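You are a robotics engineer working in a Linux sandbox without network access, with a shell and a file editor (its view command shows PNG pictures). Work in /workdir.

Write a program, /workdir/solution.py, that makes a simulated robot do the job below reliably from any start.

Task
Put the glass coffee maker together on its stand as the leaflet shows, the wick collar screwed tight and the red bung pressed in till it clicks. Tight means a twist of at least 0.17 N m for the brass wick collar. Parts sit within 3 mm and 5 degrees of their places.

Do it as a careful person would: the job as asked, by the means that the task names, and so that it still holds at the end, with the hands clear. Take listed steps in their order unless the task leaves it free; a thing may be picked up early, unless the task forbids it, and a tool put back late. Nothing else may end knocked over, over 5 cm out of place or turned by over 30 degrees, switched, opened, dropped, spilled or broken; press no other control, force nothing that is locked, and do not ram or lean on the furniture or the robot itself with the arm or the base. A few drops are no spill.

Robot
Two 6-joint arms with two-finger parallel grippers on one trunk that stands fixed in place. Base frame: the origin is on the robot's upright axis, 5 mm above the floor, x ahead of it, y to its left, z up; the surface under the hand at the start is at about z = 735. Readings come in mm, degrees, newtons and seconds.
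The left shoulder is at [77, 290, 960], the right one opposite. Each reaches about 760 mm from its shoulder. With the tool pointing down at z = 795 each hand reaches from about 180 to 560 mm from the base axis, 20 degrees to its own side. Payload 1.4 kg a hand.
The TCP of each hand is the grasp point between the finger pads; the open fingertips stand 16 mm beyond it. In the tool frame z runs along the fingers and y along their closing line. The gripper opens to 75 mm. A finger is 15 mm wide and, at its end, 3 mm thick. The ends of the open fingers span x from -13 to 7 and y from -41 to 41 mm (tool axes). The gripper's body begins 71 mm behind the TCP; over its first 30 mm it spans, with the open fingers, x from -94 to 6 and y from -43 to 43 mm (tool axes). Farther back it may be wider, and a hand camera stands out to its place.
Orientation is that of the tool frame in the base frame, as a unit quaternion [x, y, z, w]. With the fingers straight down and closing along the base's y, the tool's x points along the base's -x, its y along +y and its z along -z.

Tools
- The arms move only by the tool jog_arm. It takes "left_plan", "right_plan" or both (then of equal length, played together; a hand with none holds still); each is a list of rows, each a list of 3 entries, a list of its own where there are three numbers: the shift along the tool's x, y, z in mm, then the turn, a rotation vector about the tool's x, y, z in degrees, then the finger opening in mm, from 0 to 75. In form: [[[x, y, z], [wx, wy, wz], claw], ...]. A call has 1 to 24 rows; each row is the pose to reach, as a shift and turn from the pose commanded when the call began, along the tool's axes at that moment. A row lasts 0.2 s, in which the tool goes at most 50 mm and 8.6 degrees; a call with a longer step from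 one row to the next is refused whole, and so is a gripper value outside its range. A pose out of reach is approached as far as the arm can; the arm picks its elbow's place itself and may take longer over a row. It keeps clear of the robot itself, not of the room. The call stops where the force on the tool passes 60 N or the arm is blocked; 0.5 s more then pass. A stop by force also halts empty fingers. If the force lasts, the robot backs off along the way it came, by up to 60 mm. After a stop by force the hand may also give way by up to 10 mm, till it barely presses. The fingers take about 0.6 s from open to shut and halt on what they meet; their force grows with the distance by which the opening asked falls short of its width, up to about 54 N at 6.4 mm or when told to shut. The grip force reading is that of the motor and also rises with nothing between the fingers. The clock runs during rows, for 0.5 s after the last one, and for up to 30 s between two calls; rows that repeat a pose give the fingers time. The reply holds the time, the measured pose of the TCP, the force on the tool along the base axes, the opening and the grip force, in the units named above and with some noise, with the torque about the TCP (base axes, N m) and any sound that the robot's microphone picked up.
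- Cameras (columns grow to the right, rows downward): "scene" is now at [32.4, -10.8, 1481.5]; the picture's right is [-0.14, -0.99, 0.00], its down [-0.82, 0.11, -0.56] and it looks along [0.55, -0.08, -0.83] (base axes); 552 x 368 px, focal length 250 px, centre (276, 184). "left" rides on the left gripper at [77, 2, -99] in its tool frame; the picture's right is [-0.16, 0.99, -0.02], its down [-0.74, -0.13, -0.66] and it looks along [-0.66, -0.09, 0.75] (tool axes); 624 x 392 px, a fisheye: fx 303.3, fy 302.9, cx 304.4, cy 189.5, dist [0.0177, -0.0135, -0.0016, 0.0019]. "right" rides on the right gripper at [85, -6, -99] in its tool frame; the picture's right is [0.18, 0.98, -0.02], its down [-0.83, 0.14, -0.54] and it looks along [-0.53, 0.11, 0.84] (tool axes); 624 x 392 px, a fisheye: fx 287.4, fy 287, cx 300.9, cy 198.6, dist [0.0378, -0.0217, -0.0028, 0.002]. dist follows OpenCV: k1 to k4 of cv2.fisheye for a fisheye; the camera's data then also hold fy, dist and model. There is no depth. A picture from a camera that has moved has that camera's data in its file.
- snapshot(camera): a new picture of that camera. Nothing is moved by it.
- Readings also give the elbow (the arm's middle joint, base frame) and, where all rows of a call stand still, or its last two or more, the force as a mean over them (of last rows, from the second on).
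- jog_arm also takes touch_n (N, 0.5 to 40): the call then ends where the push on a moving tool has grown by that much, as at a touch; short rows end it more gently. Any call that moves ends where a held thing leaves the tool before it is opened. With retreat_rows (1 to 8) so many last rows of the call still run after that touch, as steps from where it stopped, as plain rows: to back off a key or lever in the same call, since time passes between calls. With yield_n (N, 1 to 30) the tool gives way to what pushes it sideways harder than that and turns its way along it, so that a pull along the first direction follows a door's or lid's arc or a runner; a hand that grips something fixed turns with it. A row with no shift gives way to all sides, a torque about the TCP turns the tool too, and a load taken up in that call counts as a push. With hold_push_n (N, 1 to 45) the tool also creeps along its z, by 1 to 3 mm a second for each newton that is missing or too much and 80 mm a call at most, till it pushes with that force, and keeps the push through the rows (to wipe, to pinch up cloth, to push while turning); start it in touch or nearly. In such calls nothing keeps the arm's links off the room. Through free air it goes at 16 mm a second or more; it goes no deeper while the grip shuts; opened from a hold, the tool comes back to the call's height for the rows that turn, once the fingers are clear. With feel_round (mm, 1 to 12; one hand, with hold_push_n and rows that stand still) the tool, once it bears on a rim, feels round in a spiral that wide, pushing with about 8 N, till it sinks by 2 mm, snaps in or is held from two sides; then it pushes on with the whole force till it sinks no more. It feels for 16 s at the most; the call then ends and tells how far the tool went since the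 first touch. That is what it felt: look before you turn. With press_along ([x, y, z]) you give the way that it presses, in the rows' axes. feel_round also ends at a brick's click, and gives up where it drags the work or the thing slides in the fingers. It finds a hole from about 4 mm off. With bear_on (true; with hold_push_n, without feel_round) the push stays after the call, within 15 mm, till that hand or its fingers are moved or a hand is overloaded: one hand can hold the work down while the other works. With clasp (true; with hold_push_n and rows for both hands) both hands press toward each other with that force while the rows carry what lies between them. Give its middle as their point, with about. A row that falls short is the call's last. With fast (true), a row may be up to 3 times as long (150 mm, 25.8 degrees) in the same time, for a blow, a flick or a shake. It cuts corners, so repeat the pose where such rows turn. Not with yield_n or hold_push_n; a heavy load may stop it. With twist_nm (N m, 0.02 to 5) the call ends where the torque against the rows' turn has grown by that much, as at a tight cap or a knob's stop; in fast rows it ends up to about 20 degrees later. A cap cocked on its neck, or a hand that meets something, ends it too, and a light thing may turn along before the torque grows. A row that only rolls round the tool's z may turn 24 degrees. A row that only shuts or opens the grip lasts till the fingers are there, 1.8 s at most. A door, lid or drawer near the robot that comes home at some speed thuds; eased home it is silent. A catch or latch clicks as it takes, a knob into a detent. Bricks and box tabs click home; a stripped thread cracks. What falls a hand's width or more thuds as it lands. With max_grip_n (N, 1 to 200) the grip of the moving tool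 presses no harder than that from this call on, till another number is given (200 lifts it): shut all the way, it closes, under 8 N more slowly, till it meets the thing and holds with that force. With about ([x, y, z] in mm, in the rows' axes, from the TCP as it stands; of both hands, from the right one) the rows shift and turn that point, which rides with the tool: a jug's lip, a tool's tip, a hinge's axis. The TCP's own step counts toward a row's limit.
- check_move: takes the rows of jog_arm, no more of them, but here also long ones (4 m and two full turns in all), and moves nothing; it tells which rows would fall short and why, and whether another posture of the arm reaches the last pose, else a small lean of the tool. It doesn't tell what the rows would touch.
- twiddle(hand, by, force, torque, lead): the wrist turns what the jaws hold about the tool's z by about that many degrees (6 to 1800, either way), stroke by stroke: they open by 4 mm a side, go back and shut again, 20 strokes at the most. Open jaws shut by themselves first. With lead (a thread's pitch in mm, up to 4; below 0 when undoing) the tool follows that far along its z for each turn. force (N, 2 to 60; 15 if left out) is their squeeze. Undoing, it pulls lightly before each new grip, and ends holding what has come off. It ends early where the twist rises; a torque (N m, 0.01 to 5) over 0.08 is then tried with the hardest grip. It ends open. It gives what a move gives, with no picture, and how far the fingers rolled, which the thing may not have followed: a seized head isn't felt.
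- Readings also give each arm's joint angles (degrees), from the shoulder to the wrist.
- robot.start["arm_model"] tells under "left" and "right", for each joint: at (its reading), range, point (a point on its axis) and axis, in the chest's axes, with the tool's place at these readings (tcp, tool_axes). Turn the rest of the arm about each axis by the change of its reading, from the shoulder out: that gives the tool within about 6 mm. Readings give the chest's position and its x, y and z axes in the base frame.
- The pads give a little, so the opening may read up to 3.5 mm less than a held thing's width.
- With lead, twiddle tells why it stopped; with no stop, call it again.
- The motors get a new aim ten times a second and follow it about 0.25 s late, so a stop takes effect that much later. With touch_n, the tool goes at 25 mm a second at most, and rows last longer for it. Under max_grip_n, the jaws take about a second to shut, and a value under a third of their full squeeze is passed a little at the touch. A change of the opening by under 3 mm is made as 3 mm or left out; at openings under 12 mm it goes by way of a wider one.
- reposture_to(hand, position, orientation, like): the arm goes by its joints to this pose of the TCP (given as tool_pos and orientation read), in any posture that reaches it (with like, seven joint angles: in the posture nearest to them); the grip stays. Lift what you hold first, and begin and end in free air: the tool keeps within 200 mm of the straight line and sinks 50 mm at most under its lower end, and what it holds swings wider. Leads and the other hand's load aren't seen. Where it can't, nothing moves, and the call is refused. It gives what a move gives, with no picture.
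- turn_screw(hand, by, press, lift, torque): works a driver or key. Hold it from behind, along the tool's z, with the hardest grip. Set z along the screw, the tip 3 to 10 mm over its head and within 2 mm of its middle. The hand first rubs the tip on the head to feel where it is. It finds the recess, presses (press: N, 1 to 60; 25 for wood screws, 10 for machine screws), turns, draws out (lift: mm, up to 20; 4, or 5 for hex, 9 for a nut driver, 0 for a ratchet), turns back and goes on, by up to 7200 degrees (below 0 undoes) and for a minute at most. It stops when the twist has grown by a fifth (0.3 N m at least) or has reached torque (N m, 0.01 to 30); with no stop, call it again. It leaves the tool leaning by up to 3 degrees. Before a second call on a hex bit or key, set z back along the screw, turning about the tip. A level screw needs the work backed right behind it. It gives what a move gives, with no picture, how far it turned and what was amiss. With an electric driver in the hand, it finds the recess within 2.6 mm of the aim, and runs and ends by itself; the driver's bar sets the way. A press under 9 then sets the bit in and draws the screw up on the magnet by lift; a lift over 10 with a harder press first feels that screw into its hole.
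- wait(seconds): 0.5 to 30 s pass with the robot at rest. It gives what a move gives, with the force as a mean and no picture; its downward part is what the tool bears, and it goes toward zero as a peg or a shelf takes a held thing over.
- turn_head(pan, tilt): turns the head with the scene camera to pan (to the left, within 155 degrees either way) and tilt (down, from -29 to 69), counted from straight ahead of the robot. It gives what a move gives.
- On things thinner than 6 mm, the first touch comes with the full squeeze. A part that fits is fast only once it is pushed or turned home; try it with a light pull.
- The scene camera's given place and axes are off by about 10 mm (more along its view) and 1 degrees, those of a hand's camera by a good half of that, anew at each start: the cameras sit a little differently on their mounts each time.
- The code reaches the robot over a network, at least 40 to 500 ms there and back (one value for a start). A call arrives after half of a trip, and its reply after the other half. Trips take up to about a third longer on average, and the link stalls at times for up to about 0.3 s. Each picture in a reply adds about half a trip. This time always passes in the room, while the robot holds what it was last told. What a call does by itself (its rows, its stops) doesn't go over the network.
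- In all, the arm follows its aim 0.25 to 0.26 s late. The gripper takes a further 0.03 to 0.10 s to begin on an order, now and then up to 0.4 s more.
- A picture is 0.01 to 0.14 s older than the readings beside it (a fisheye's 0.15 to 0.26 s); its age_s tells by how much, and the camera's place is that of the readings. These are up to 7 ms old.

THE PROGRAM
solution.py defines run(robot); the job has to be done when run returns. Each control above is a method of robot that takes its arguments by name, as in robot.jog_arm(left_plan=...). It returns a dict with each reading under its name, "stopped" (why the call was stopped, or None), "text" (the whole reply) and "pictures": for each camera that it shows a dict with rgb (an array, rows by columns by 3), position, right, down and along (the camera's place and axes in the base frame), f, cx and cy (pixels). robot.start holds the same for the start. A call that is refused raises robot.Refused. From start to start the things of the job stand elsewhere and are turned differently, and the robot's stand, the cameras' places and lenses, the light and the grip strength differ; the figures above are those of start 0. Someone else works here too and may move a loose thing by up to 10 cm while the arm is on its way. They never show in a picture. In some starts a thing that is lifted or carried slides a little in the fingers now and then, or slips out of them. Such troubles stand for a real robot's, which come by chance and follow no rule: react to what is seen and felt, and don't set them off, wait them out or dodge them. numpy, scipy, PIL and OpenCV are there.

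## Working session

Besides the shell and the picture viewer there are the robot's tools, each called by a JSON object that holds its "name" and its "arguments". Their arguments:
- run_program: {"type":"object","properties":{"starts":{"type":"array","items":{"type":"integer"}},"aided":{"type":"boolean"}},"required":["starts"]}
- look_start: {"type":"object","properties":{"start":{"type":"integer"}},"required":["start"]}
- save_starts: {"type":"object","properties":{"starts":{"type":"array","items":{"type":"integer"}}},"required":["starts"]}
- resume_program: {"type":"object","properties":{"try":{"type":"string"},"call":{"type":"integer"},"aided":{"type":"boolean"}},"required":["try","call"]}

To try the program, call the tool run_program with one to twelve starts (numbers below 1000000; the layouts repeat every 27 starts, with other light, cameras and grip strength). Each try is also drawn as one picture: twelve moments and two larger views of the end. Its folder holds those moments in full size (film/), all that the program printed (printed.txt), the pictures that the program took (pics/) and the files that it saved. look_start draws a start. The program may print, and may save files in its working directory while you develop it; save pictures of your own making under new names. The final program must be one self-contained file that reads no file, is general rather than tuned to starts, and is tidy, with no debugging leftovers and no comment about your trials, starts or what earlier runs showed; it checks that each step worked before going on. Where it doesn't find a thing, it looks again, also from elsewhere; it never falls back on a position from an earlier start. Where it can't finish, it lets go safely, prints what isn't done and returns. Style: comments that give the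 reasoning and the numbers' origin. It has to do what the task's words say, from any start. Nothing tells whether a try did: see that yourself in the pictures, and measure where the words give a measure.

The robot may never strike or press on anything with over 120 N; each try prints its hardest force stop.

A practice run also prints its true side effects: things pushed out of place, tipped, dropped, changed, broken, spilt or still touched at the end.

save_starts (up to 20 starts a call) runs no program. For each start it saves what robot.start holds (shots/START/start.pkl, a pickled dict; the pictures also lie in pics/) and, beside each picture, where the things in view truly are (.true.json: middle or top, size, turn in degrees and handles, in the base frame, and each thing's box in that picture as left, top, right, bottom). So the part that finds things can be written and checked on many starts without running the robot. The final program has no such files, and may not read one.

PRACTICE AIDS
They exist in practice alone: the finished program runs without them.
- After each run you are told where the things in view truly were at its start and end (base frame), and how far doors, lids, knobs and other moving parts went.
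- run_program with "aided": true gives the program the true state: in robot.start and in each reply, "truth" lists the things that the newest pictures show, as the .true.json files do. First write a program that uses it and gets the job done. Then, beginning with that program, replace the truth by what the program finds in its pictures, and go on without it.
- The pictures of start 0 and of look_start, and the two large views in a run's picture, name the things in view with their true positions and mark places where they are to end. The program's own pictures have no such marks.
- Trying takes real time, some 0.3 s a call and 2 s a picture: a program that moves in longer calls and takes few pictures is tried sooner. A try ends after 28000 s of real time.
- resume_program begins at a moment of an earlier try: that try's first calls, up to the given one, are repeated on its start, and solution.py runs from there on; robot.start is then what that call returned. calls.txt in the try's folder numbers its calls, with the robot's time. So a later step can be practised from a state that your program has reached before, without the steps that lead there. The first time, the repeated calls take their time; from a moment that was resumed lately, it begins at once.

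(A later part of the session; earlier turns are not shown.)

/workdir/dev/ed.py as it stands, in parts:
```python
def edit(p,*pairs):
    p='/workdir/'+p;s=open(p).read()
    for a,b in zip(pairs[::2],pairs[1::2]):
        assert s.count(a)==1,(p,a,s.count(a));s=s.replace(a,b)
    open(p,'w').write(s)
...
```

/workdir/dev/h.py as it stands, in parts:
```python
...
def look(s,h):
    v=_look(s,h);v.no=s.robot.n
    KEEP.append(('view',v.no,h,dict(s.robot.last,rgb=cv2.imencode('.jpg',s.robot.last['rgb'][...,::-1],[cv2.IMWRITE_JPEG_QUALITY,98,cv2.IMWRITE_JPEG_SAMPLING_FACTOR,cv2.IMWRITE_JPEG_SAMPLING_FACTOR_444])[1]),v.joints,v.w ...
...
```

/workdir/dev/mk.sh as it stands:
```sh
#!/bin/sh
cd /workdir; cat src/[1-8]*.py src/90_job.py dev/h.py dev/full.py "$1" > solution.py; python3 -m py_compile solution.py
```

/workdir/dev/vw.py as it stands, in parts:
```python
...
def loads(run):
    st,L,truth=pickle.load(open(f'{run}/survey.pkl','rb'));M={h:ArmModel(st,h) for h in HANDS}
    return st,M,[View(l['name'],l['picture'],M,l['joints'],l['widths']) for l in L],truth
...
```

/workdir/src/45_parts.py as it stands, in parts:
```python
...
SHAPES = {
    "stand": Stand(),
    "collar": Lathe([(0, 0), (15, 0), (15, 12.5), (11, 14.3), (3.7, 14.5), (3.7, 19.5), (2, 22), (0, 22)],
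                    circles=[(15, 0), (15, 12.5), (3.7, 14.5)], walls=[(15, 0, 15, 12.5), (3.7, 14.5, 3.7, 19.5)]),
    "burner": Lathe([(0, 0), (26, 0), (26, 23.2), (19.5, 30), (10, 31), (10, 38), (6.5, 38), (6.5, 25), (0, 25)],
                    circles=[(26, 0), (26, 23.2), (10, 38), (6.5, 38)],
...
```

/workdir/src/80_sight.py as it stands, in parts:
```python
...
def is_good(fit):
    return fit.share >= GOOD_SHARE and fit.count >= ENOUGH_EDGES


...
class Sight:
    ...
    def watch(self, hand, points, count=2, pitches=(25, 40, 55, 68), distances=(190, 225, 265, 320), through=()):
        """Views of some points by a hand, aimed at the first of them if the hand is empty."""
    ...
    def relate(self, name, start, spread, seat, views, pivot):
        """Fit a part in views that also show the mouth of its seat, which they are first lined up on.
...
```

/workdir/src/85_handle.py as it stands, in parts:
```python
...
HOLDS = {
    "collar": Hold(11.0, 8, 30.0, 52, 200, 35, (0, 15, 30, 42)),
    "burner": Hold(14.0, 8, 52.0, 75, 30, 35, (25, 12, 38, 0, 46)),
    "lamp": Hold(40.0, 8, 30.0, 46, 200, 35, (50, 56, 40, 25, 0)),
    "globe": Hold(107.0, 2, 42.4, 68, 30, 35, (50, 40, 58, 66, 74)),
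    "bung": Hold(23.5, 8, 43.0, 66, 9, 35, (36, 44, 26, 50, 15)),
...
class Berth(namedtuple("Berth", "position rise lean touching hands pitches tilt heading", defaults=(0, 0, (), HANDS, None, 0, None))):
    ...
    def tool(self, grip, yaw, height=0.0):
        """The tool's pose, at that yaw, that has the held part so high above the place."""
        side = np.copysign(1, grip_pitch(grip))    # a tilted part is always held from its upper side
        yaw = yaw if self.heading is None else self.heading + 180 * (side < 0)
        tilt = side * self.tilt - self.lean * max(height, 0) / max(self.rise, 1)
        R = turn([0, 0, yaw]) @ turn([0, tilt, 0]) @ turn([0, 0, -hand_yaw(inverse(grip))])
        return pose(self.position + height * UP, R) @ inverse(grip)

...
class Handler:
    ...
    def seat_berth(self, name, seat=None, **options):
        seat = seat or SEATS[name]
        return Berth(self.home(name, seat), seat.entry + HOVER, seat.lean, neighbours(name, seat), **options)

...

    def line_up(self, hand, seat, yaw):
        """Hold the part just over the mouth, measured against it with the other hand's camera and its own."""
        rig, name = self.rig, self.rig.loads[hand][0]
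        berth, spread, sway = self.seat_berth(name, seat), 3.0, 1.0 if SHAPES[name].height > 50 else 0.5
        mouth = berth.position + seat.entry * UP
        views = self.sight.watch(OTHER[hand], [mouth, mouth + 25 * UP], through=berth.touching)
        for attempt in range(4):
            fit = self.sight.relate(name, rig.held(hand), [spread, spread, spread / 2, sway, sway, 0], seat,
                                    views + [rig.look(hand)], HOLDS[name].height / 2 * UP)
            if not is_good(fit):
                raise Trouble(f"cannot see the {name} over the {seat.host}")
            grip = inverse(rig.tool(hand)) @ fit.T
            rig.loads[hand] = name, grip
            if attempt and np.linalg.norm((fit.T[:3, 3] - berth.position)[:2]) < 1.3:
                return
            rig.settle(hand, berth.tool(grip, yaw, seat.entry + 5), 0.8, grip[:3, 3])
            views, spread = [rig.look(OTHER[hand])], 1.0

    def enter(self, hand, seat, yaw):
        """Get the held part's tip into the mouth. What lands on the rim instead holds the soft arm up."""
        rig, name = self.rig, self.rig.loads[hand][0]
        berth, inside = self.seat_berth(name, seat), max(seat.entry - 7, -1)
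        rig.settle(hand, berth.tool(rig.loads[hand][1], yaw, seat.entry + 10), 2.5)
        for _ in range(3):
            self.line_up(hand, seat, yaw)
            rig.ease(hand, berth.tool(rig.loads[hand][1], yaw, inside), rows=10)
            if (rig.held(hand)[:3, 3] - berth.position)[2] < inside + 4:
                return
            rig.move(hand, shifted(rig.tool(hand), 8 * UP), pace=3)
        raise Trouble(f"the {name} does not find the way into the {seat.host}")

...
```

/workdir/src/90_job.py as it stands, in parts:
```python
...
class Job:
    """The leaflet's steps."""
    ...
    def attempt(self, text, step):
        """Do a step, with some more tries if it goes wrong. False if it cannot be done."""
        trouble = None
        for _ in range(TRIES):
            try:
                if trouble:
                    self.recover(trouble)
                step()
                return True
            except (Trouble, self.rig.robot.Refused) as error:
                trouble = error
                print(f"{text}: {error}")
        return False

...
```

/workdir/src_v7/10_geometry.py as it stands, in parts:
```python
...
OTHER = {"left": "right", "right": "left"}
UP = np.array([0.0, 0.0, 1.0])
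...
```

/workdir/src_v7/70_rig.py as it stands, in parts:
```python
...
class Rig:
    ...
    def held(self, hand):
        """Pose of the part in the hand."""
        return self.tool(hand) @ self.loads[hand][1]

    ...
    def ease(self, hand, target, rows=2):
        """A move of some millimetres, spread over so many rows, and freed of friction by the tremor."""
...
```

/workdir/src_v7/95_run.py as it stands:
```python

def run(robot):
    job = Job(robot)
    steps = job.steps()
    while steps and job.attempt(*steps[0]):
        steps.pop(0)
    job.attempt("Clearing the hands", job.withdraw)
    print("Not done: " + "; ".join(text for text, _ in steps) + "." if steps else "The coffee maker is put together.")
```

```bash
cd /workdir && cp -r src src_v8 && cat dev/ed.py && python3 - <<'E'
exec(open('dev/ed.py').read())
edit('src/85_handle.py','''    def line_up(self, hand, seat, yaw):
        """Hold the part just over the mouth, measured against it with the other hand's camera and its own."""
        rig, name = self.rig, self.rig.loads[hand][0]
        berth, spread, sway = self.seat_berth(name, seat), 3.0, 1.0 if SHAPES[name].height > 50 else 0.5
        mouth = berth.position + seat.entry * UP
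        views = self.sight.watch(OTHER[hand], [mouth, mouth + 25 * UP], through=berth.touching)
        for attempt in range(4):
            fit = self.sight.relate(name, rig.held(hand), [spread, spread, spread / 2, sway, sway, 0], seat,
                                    views + [rig.look(hand)], HOLDS[name].height / 2 * UP)
            if not is_good(fit):
''','''    def gauge(self, hand, seat, views, spread):
        """Fit the held part against its seat, in the other hand's views and a new one of its own."""
        rig, name = self.rig, self.rig.loads[hand][0]
        sway = 1.0 if SHAPES[name].height > 50 else 0.5
        return self.sight.relate(name, rig.held(hand), [spread, spread, spread / 2, sway, sway, 0], seat,
                                 views + [rig.look(hand)], HOLDS[name].height / 2 * UP)

    def line_up(self, hand, seat, yaw):
        """Hold the part just over the mouth."""
        rig, name = self.rig, self.rig.loads[hand][0]
        berth, spread = self.seat_berth(name, seat), 3.0
        mouth = berth.position + seat.entry * UP
        views = self.sight.watch(OTHER[hand], [mouth, mouth + 25 * UP], through=berth.touching)
        for attempt in range(4):
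            fit = self.gauge(hand, seat, views, spread)
            if not is_good(fit):
''','''        for _ in range(3):
            self.line_up(hand, seat, yaw)
            rig.ease(hand, berth.tool(rig.loads[hand][1], yaw, inside), rows=10)
            if (rig.held(hand)[:3, 3] - berth.position)[2] < inside + 4:
                return
''','''        for attempt in range(4):
            self.line_up(hand, seat, yaw)
            rig.ease(hand, berth.tool(rig.loads[hand][1], yaw, inside), rows=10)
            is_in = (rig.held(hand)[:3, 3] - berth.position)[2] < inside + 4
            # The lid has 3 mm of play, and what the parts under it are off comes on top of that.
            if is_in and name == "lid":
                fit = self.gauge(hand, seat, [rig.look(OTHER[hand])], 1.5)
                is_in = np.linalg.norm((fit.T[:3, 3] - berth.position)[:2]) < 1.1 + 0.3 * attempt
            if is_in:
                return
''')
edit('src/90_job.py','''            except (Trouble, self.rig.robot.Refused) as error:
''','''            except Exception as error:    # whatever it is, the hands must not be left with glass in them
''')
open('src/95_run.py','w').write('''

def run(robot):
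    job = Job(robot)
    steps = job.steps()
    while steps and job.attempt(*steps[0]):
        steps.pop(0)
    undone = [text for text, _ in steps]
    if not job.attempt("Clearing the hands", job.withdraw):
        undone.append("Clearing the hands")
    print(f"Not done: {'; '.join(undone)}." if undone else "The coffee maker is put together.")
''')
E
awk 'length>120 {print FILENAME":"FNR": "$0}' src/*.py
```

```text
def edit(p,*pairs):
    p='/workdir/'+p;s=open(p).read()
    for a,b in zip(pairs[::2],pairs[1::2]):
        assert s.count(a)==1,(p,a,s.count(a));s=s.replace(a,b)
    open(p,'w').write(s)
def cut(p,a,b,new):
    p='/workdir/'+p;s=open(p).read();i=s.index(a);j=s.index(b,i) if b else len(s);open(p,'w').write(s[:i]+new+s[j:])
src/25_view.py:36:             (np.sign(rays[..., 1]) * (width / 2 + inset) - mount[1, 3]) / rays[..., 1] for inset in (0.3, 1.2, 2.5, 4.1)]
src/25_view.py:67:         self.depth = gripper_depth(self.lens, self.models[self.name].camera(), self.widths[self.name], self.rgb.shape[:2])
src/25_view.py:69:         self.depth[np.hypot(columns - self.lens.c[0], rows - self.lens.c[1]) > 1.08 * self.lens.f[0]] = 0    # dark corners
src/25_view.py:135:             error = error + np.linalg.solve(information + np.diag(spread ** -2), J.T @ (weight * miss) - error / spread ** 2)
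src/30_calib.py:79:     return view.lens.project(q), by_point, np.concatenate([by_joint, -J, np.radians(J @ skew(q)), by_sag, -by_point, by_tilt], -1)
src/30_calib.py:100:     X = np.linalg.solve(sum_by(point, across, count), sum_by(point, across @ (eyes + 500 * rays)[..., None], count))[..., 0]
src/30_calib.py:113:         Hep, gp = sum_by(point, weighted_error @ by_point, count), sum_by(point, weighted_point @ miss[..., None], count)
src/40_shapes.py:50:                     foot, head = np.array([r0 * np.cos(a), r0 * np.sin(a), z0]), np.array([r1 * np.cos(a), r1 * np.sin(a), z1])
src/45_parts.py:26:                       (-20, 26.4, 13, 25, 26.4, 13), (26.5, 25, 13, 26.5, 0, 13), (-40, 31.5, 19, -24, 27.2, 19)], float)
src/45_parts.py:55:     "lamp": Lathe([(0, 0), (26, 0), (26, 23.2), (19.5, 30), (15, 30.4), (15, 43), (11, 44.8), (3.7, 45), (3.7, 50), (2, 52.5), (0, 52.5)],
src/45_parts.py:56:                   circles=[(26, 0), (26, 23.2), (15, 30.5), (15, 43), (3.7, 45)],    # the burner with its collar screwed on
src/45_parts.py:59:                   circles=[(15.2, 0), (22, 14.3), (22, 26.7), (8, 26.7)], walls=[(17.4, 4, 17.4, 14.3), (22, 14.3, 22, 26.7)]),
src/45_parts.py:69:                     walls=[(36.7, 184, 36.7, 192), (36, 138, 36, 184), (13, 111, 36, 138), (13, 100, 13, 111), (6, 0, 6, 100)]),
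src/45_parts.py:70:     "rod": Lathe([(0, 0), (3.5, 0), (3.5, 24), (11.3, 35), (3.8, 42), (3.8, 77), (6.6, 79), (6.6, 96), (3.7, 97.5), (0, 97.5)],
src/45_parts.py:72:                  walls=[(3.3, 3, 3.3, 23), (5.4, 26, 11.3, 35), (11.3, 35, 3.8, 42), (3.8, 42, 3.8, 77), (6.6, 79, 6.6, 96)]),
src/45_parts.py:84: RESTS = {"stand": (), "collar": (0, 90, 144), "burner": (0, 90, 140, 180), "lamp": (0, 90, 119), "bung": (0, 66, 90, 180),
src/50_fit.py:74:         edges = [visible_edges(view, shape, frame @ moved(start, state, pivot), others) for view, frame, others in sightings]
src/55_search.py:11:          "globe": [(44.3, 42.5), (21.2, 93), (21.2, 122.3), (17.7, 125)], "funnel": [(36.7, 199), (36.7, 207), (33, 207)],
src/55_search.py:31:                 seen = cv2.erode(cv2.remap(view.open.astype(np.float32), pixels, None, cv2.INTER_NEAREST), np.ones((3, 3)))
src/55_search.py:57:         return [(float(best[i, j]), np.r_[self.low + CELL * np.array([i, j]), feet[scores[:, i, j].argmax()]]) for i, j in cells]
src/60_world.py:66:         room = np.minimum(box_distance(points, [0, 0, 0], [175, 400, 850]), box_distance(np.abs(points), [60, 300, 0], [70, 70, 990], 70))
src/70_rig.py:68:         return View(hand, picture, self.models, {h: self.joints(h) for h in HANDS}, {h: self.width(h) for h in HANDS}, self.loads)
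src/70_rig.py:94:         groups = ((apply(T, fingers), 0.0, touching), (np.vstack([centres, apply(T, body)]), np.r_[radii, np.zeros(len(body))], ()))
src/70_rig.py:95:         gaps = [self.arm_gap(OTHER[hand], points, radii) - GUARD for points, radii, _ in groups if OTHER[hand] not in touching]
src/70_rig.py:96:         gaps += [4 * np.abs(joints - barred).max() - 10 for barred in self.barred[hand]]    # free again from 8 degrees off
src/70_rig.py:104:         gaps = np.minimum(gaps, gripper_tree(round(self.width(hand))).query(apply(inverse(T), points), distance_upper_bound=200)[0] - 3)
src/70_rig.py:119:             sweep = np.abs(np.radians(last - first)) @ [700, 700, 500, 300, 220, 130]    # mm that any point moves at most
src/70_rig.py:124:                 if room < min(MARGIN, *(tight + 0.15 * np.linalg.norm(ends - model.true_chain(joints)[0][:3, 3], axis=1))):
src/70_rig.py:132:             for up, behind in ((50, 0), (0, 60), (70, 60), (130, 20), (0, 150), (130, 110), (220, 40), (220, 140), (320, 80), (320, 200)):
src/70_rig.py:188:         marks = np.vstack([aims[:1]] + [np.linspace(a, b, int(np.abs(b - a).max() / 3) + 2)[1:] for a, b in zip(aims[:-1], aims[1:])])
src/70_rig.py:190:         length = np.cumsum([0] + [max(distance, 5 * angle, 1e-6) for distance, angle in map(apart, poses[:-1], poses[1:])])
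src/70_rig.py:201:             self.drag[hand] = np.where(np.abs(posture - last) > 0.05, FRICTION * np.sign(posture - last), self.drag[hand])
src/70_rig.py:231:             if not self.jog(hand, [row for leg in zip(aims[:-1], aims[1:]) for row in self.sweep(hand, np.array(leg), pace)]):
src/70_rig.py:311:             if self.clearance(hand, self.motors[hand], touching=HANDS) > 15 or self.solve(hand, T, self.motors[hand]) is None:
src/80_sight.py:131:             if score > 0.25 and name not in found and all(np.linalg.norm(place - other) > 40 for other in found.values()):
src/80_sight.py:144:                 fit = self.fit(name, T, [2, 2, rise, 0, 0, 2 * (name == "stand")], nearest_views(views, middle(name, T), 10))
src/80_sight.py:152:         best_of("rod", [pose(found["funnel"] + RACK_SPAN * heading(yaw)) for yaw in range(0, 360, 10)], [6, 6, 2, 0, 0, 0])
src/80_sight.py:176:         points = points[[min(world.clearance(point[None]), *(self.rig.arm_gap(hand, point[None], 40) for hand in HANDS)) > 25
src/80_sight.py:191:             model.error[FOOTING] = np.r_[apply(footing, model.points[0]) - model.points[0], turn_of(footing[:3, :3])[:2]]
src/80_sight.py:208:                 if joints is None or joints[2] < BENT_ELBOW or rig.clearance(hand, joints, OPEN, wary=True) < MARGIN + 8:
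src/80_sight.py:261:         views = self.watch(hand or self.watcher(was[:3, 3]), [middle(name, was)], through=(name, "funnel", "globe", "tube"))
src/80_sight.py:271:         """Before a hand goes down to a point: check the things that may have been moved into its way. False if one had."""
src/80_sight.py:279:             if not is_good(fit) and (fit.count >= ENOUGH_EDGES or SHAPES[name].height > 60) and not self.check(name, OTHER[hand]):
src/80_sight.py:319:         carried = {part for part in world.places if name == "stand" and part not in world.loose and not world.in_rack(part)}
src/80_sight.py:331:                 fits += [self.fit(name, spun(pose(place), yaw), [2, 2, 1.5, 0, 0, 6 * (name == "stand")], near) for yaw in yaws]
src/80_sight.py:338:         area = world.top | (np.bincount(gaps.ravel())[gaps] < (100 / PLOT) ** 2)    # so small a gap may be the part itself
src/80_sight.py:351:                     fits += [self.fit(name, resting(name, spot, tilt, yaw), spread, near) for yaw in range(0, 360, 20 if lies else 360)]
src/80_sight.py:370:             return fit_shape(SHAPES[name], start, spread, [self.sighting(view, name, view.hands[hand])], apply(inverse(start), pads))
src/80_sight.py:376:             starts = [moved(T, [0, 0, 0, 0, swivel, 0], apply(inverse(T), pads)) for T in slid for swivel in (-14, 0, 14)]
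src/80_sight.py:391:             anchor = preferred([fit_shape(mouth, T, [3, 3, 3, 0, 0, 0], sighting) for T in (place, shifted(place, shift - shift @ ray * ray))])
src/85_handle.py:16:     "funnel": Hold(146.0, 4, 72.0, 75, 25, 118, (70, 78, 86, 62)),    # low, so that the fingers' edges miss the wider rim
src/85_handle.py:73: class Berth(namedtuple("Berth", "position rise lean touching hands pitches tilt heading", defaults=(0, 0, (), HANDS, None, 0, None))):
src/85_handle.py:89:         return [0] if self.heading is not None else [90, -90] if TOPPLING < self.tilt < 180 else sorted(range(-90, 91, 15), key=abs)
src/85_handle.py:112:         radial, touching = bearing(berth.position - rig.models[hand].base), ("table", name, *berth.touching, *HANDS * later)
src/85_handle.py:130:         return name not in ("burner", "lamp") and SEATS[name].host in self.world.places and np.linalg.norm(T[:3, 3] - self.home(name)) < 30
src/85_handle.py:187:             rig.settle(hand, backed(self.source(name).tool(grip, yaw), back), min(1.2 + back / 10, (hold.opening - hold.width) / 3.5))
src/85_handle.py:189:         if not (-12 if name == "bung" else -4.5) < rig.span[hand] - hold.width < 2:    # the pads give by up to 3.5 mm, rubber more
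src/85_handle.py:255:             self.world.places[name] = pose([*self.world.places[name][:2, 3], self.world.table if berth.tilt else berth.position[2] - 6])
src/85_handle.py:281:                 pitches = [side * ((source.tilt + berth.tilt) / 2 + more) for more in sorted(range(-48, 49, 8), key=abs) for side in (1, -1)]
src/85_handle.py:295:                 suits = hand in goal.hands and (not goal.pitches or np.abs(np.subtract(goal.pitches, grip_pitch(grip))).min() < 7)
src/85_handle.py:303:                     self.put(hand, self.stopover(name, goal, lambda berth: self.stance(hand, name, grip, berth)[1] is not None))
src/85_handle.py:311:                 self.pick(name, plan or self.plan(name, source, self.stopover(name, goal, lambda berth: self.plan(name, source, berth))))
src/85_handle.py:418:             miss = np.maximum(middle(name, fit.T) - middle(name, home), [-np.inf, -np.inf, 0])    # it cannot be too deep
src/90_job.py:32:             if joints is None or rig.clearance(hand, joints, HOLDS["lamp"].opening, ("burner", "collar", "lamp", "table")) < 14 + spare:
src/90_job.py:39:         collar = self.rig.held(handler.holder("collar")) if handler.holder("collar") else places.get("collar", places.get(name))
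src/90_job.py:70:         if not rig.follow(hand, [berth.tool(grip, yaw) for yaw in yaws], pace, -press * UP, (0, 0, HOLDS["collar"].depth)):
src/90_job.py:80:                 rig.follow(hand, [berth.tool(grip, hand_yaw(rig.tool(hand)))], 15, -press * UP, (0, 0, HOLDS["collar"].depth))
src/90_job.py:110:             postures += [(hand, rig.solve(hand, berth.tool(rig.loads[hand][1], across + yaw))) for yaw in self.air_stroke(hand)]
src/90_job.py:112:                 room, safe = (min(rig.clearance(arm, joints, touching=HANDS, wary=wary) for arm, joints in postures) for wary in (False, True))
src/90_job.py:113:                 score = min(room, 30) + np.clip(safe, 0, 10) + min(*(rig.models[arm].slack(joints) for arm, joints in postures), 12) - height / 50
src/90_job.py:138:         lifted, left = (self.sight.fit("burner", T, [2, 2, 2, 0, 0, 0], [view]) for T in (held, pose([*held[:2, 3], world.table])))
src/90_job.py:279:         """Bring the bung and the lid forward if the glassware, once on the stand, would shut the hands off from them."""
src/90_job.py:365:         seated = name not in ("burner", "lamp") and SEATS[name].host in world.places and np.linalg.norm(self.handler.home(name)[:2] - below) < 12
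src/90_job.py:371:             on_plate = SHAPES["stand"].distance(apply(inverse(world.places["stand"]), [[*below, world.table + 5]]))[0] < 0
src/90_job.py:387:                 if name in RACK_SEATS and any(self.handler.has_entered(hand, seats[name]) for seats in (SEATS, RACK_SEATS)):
```

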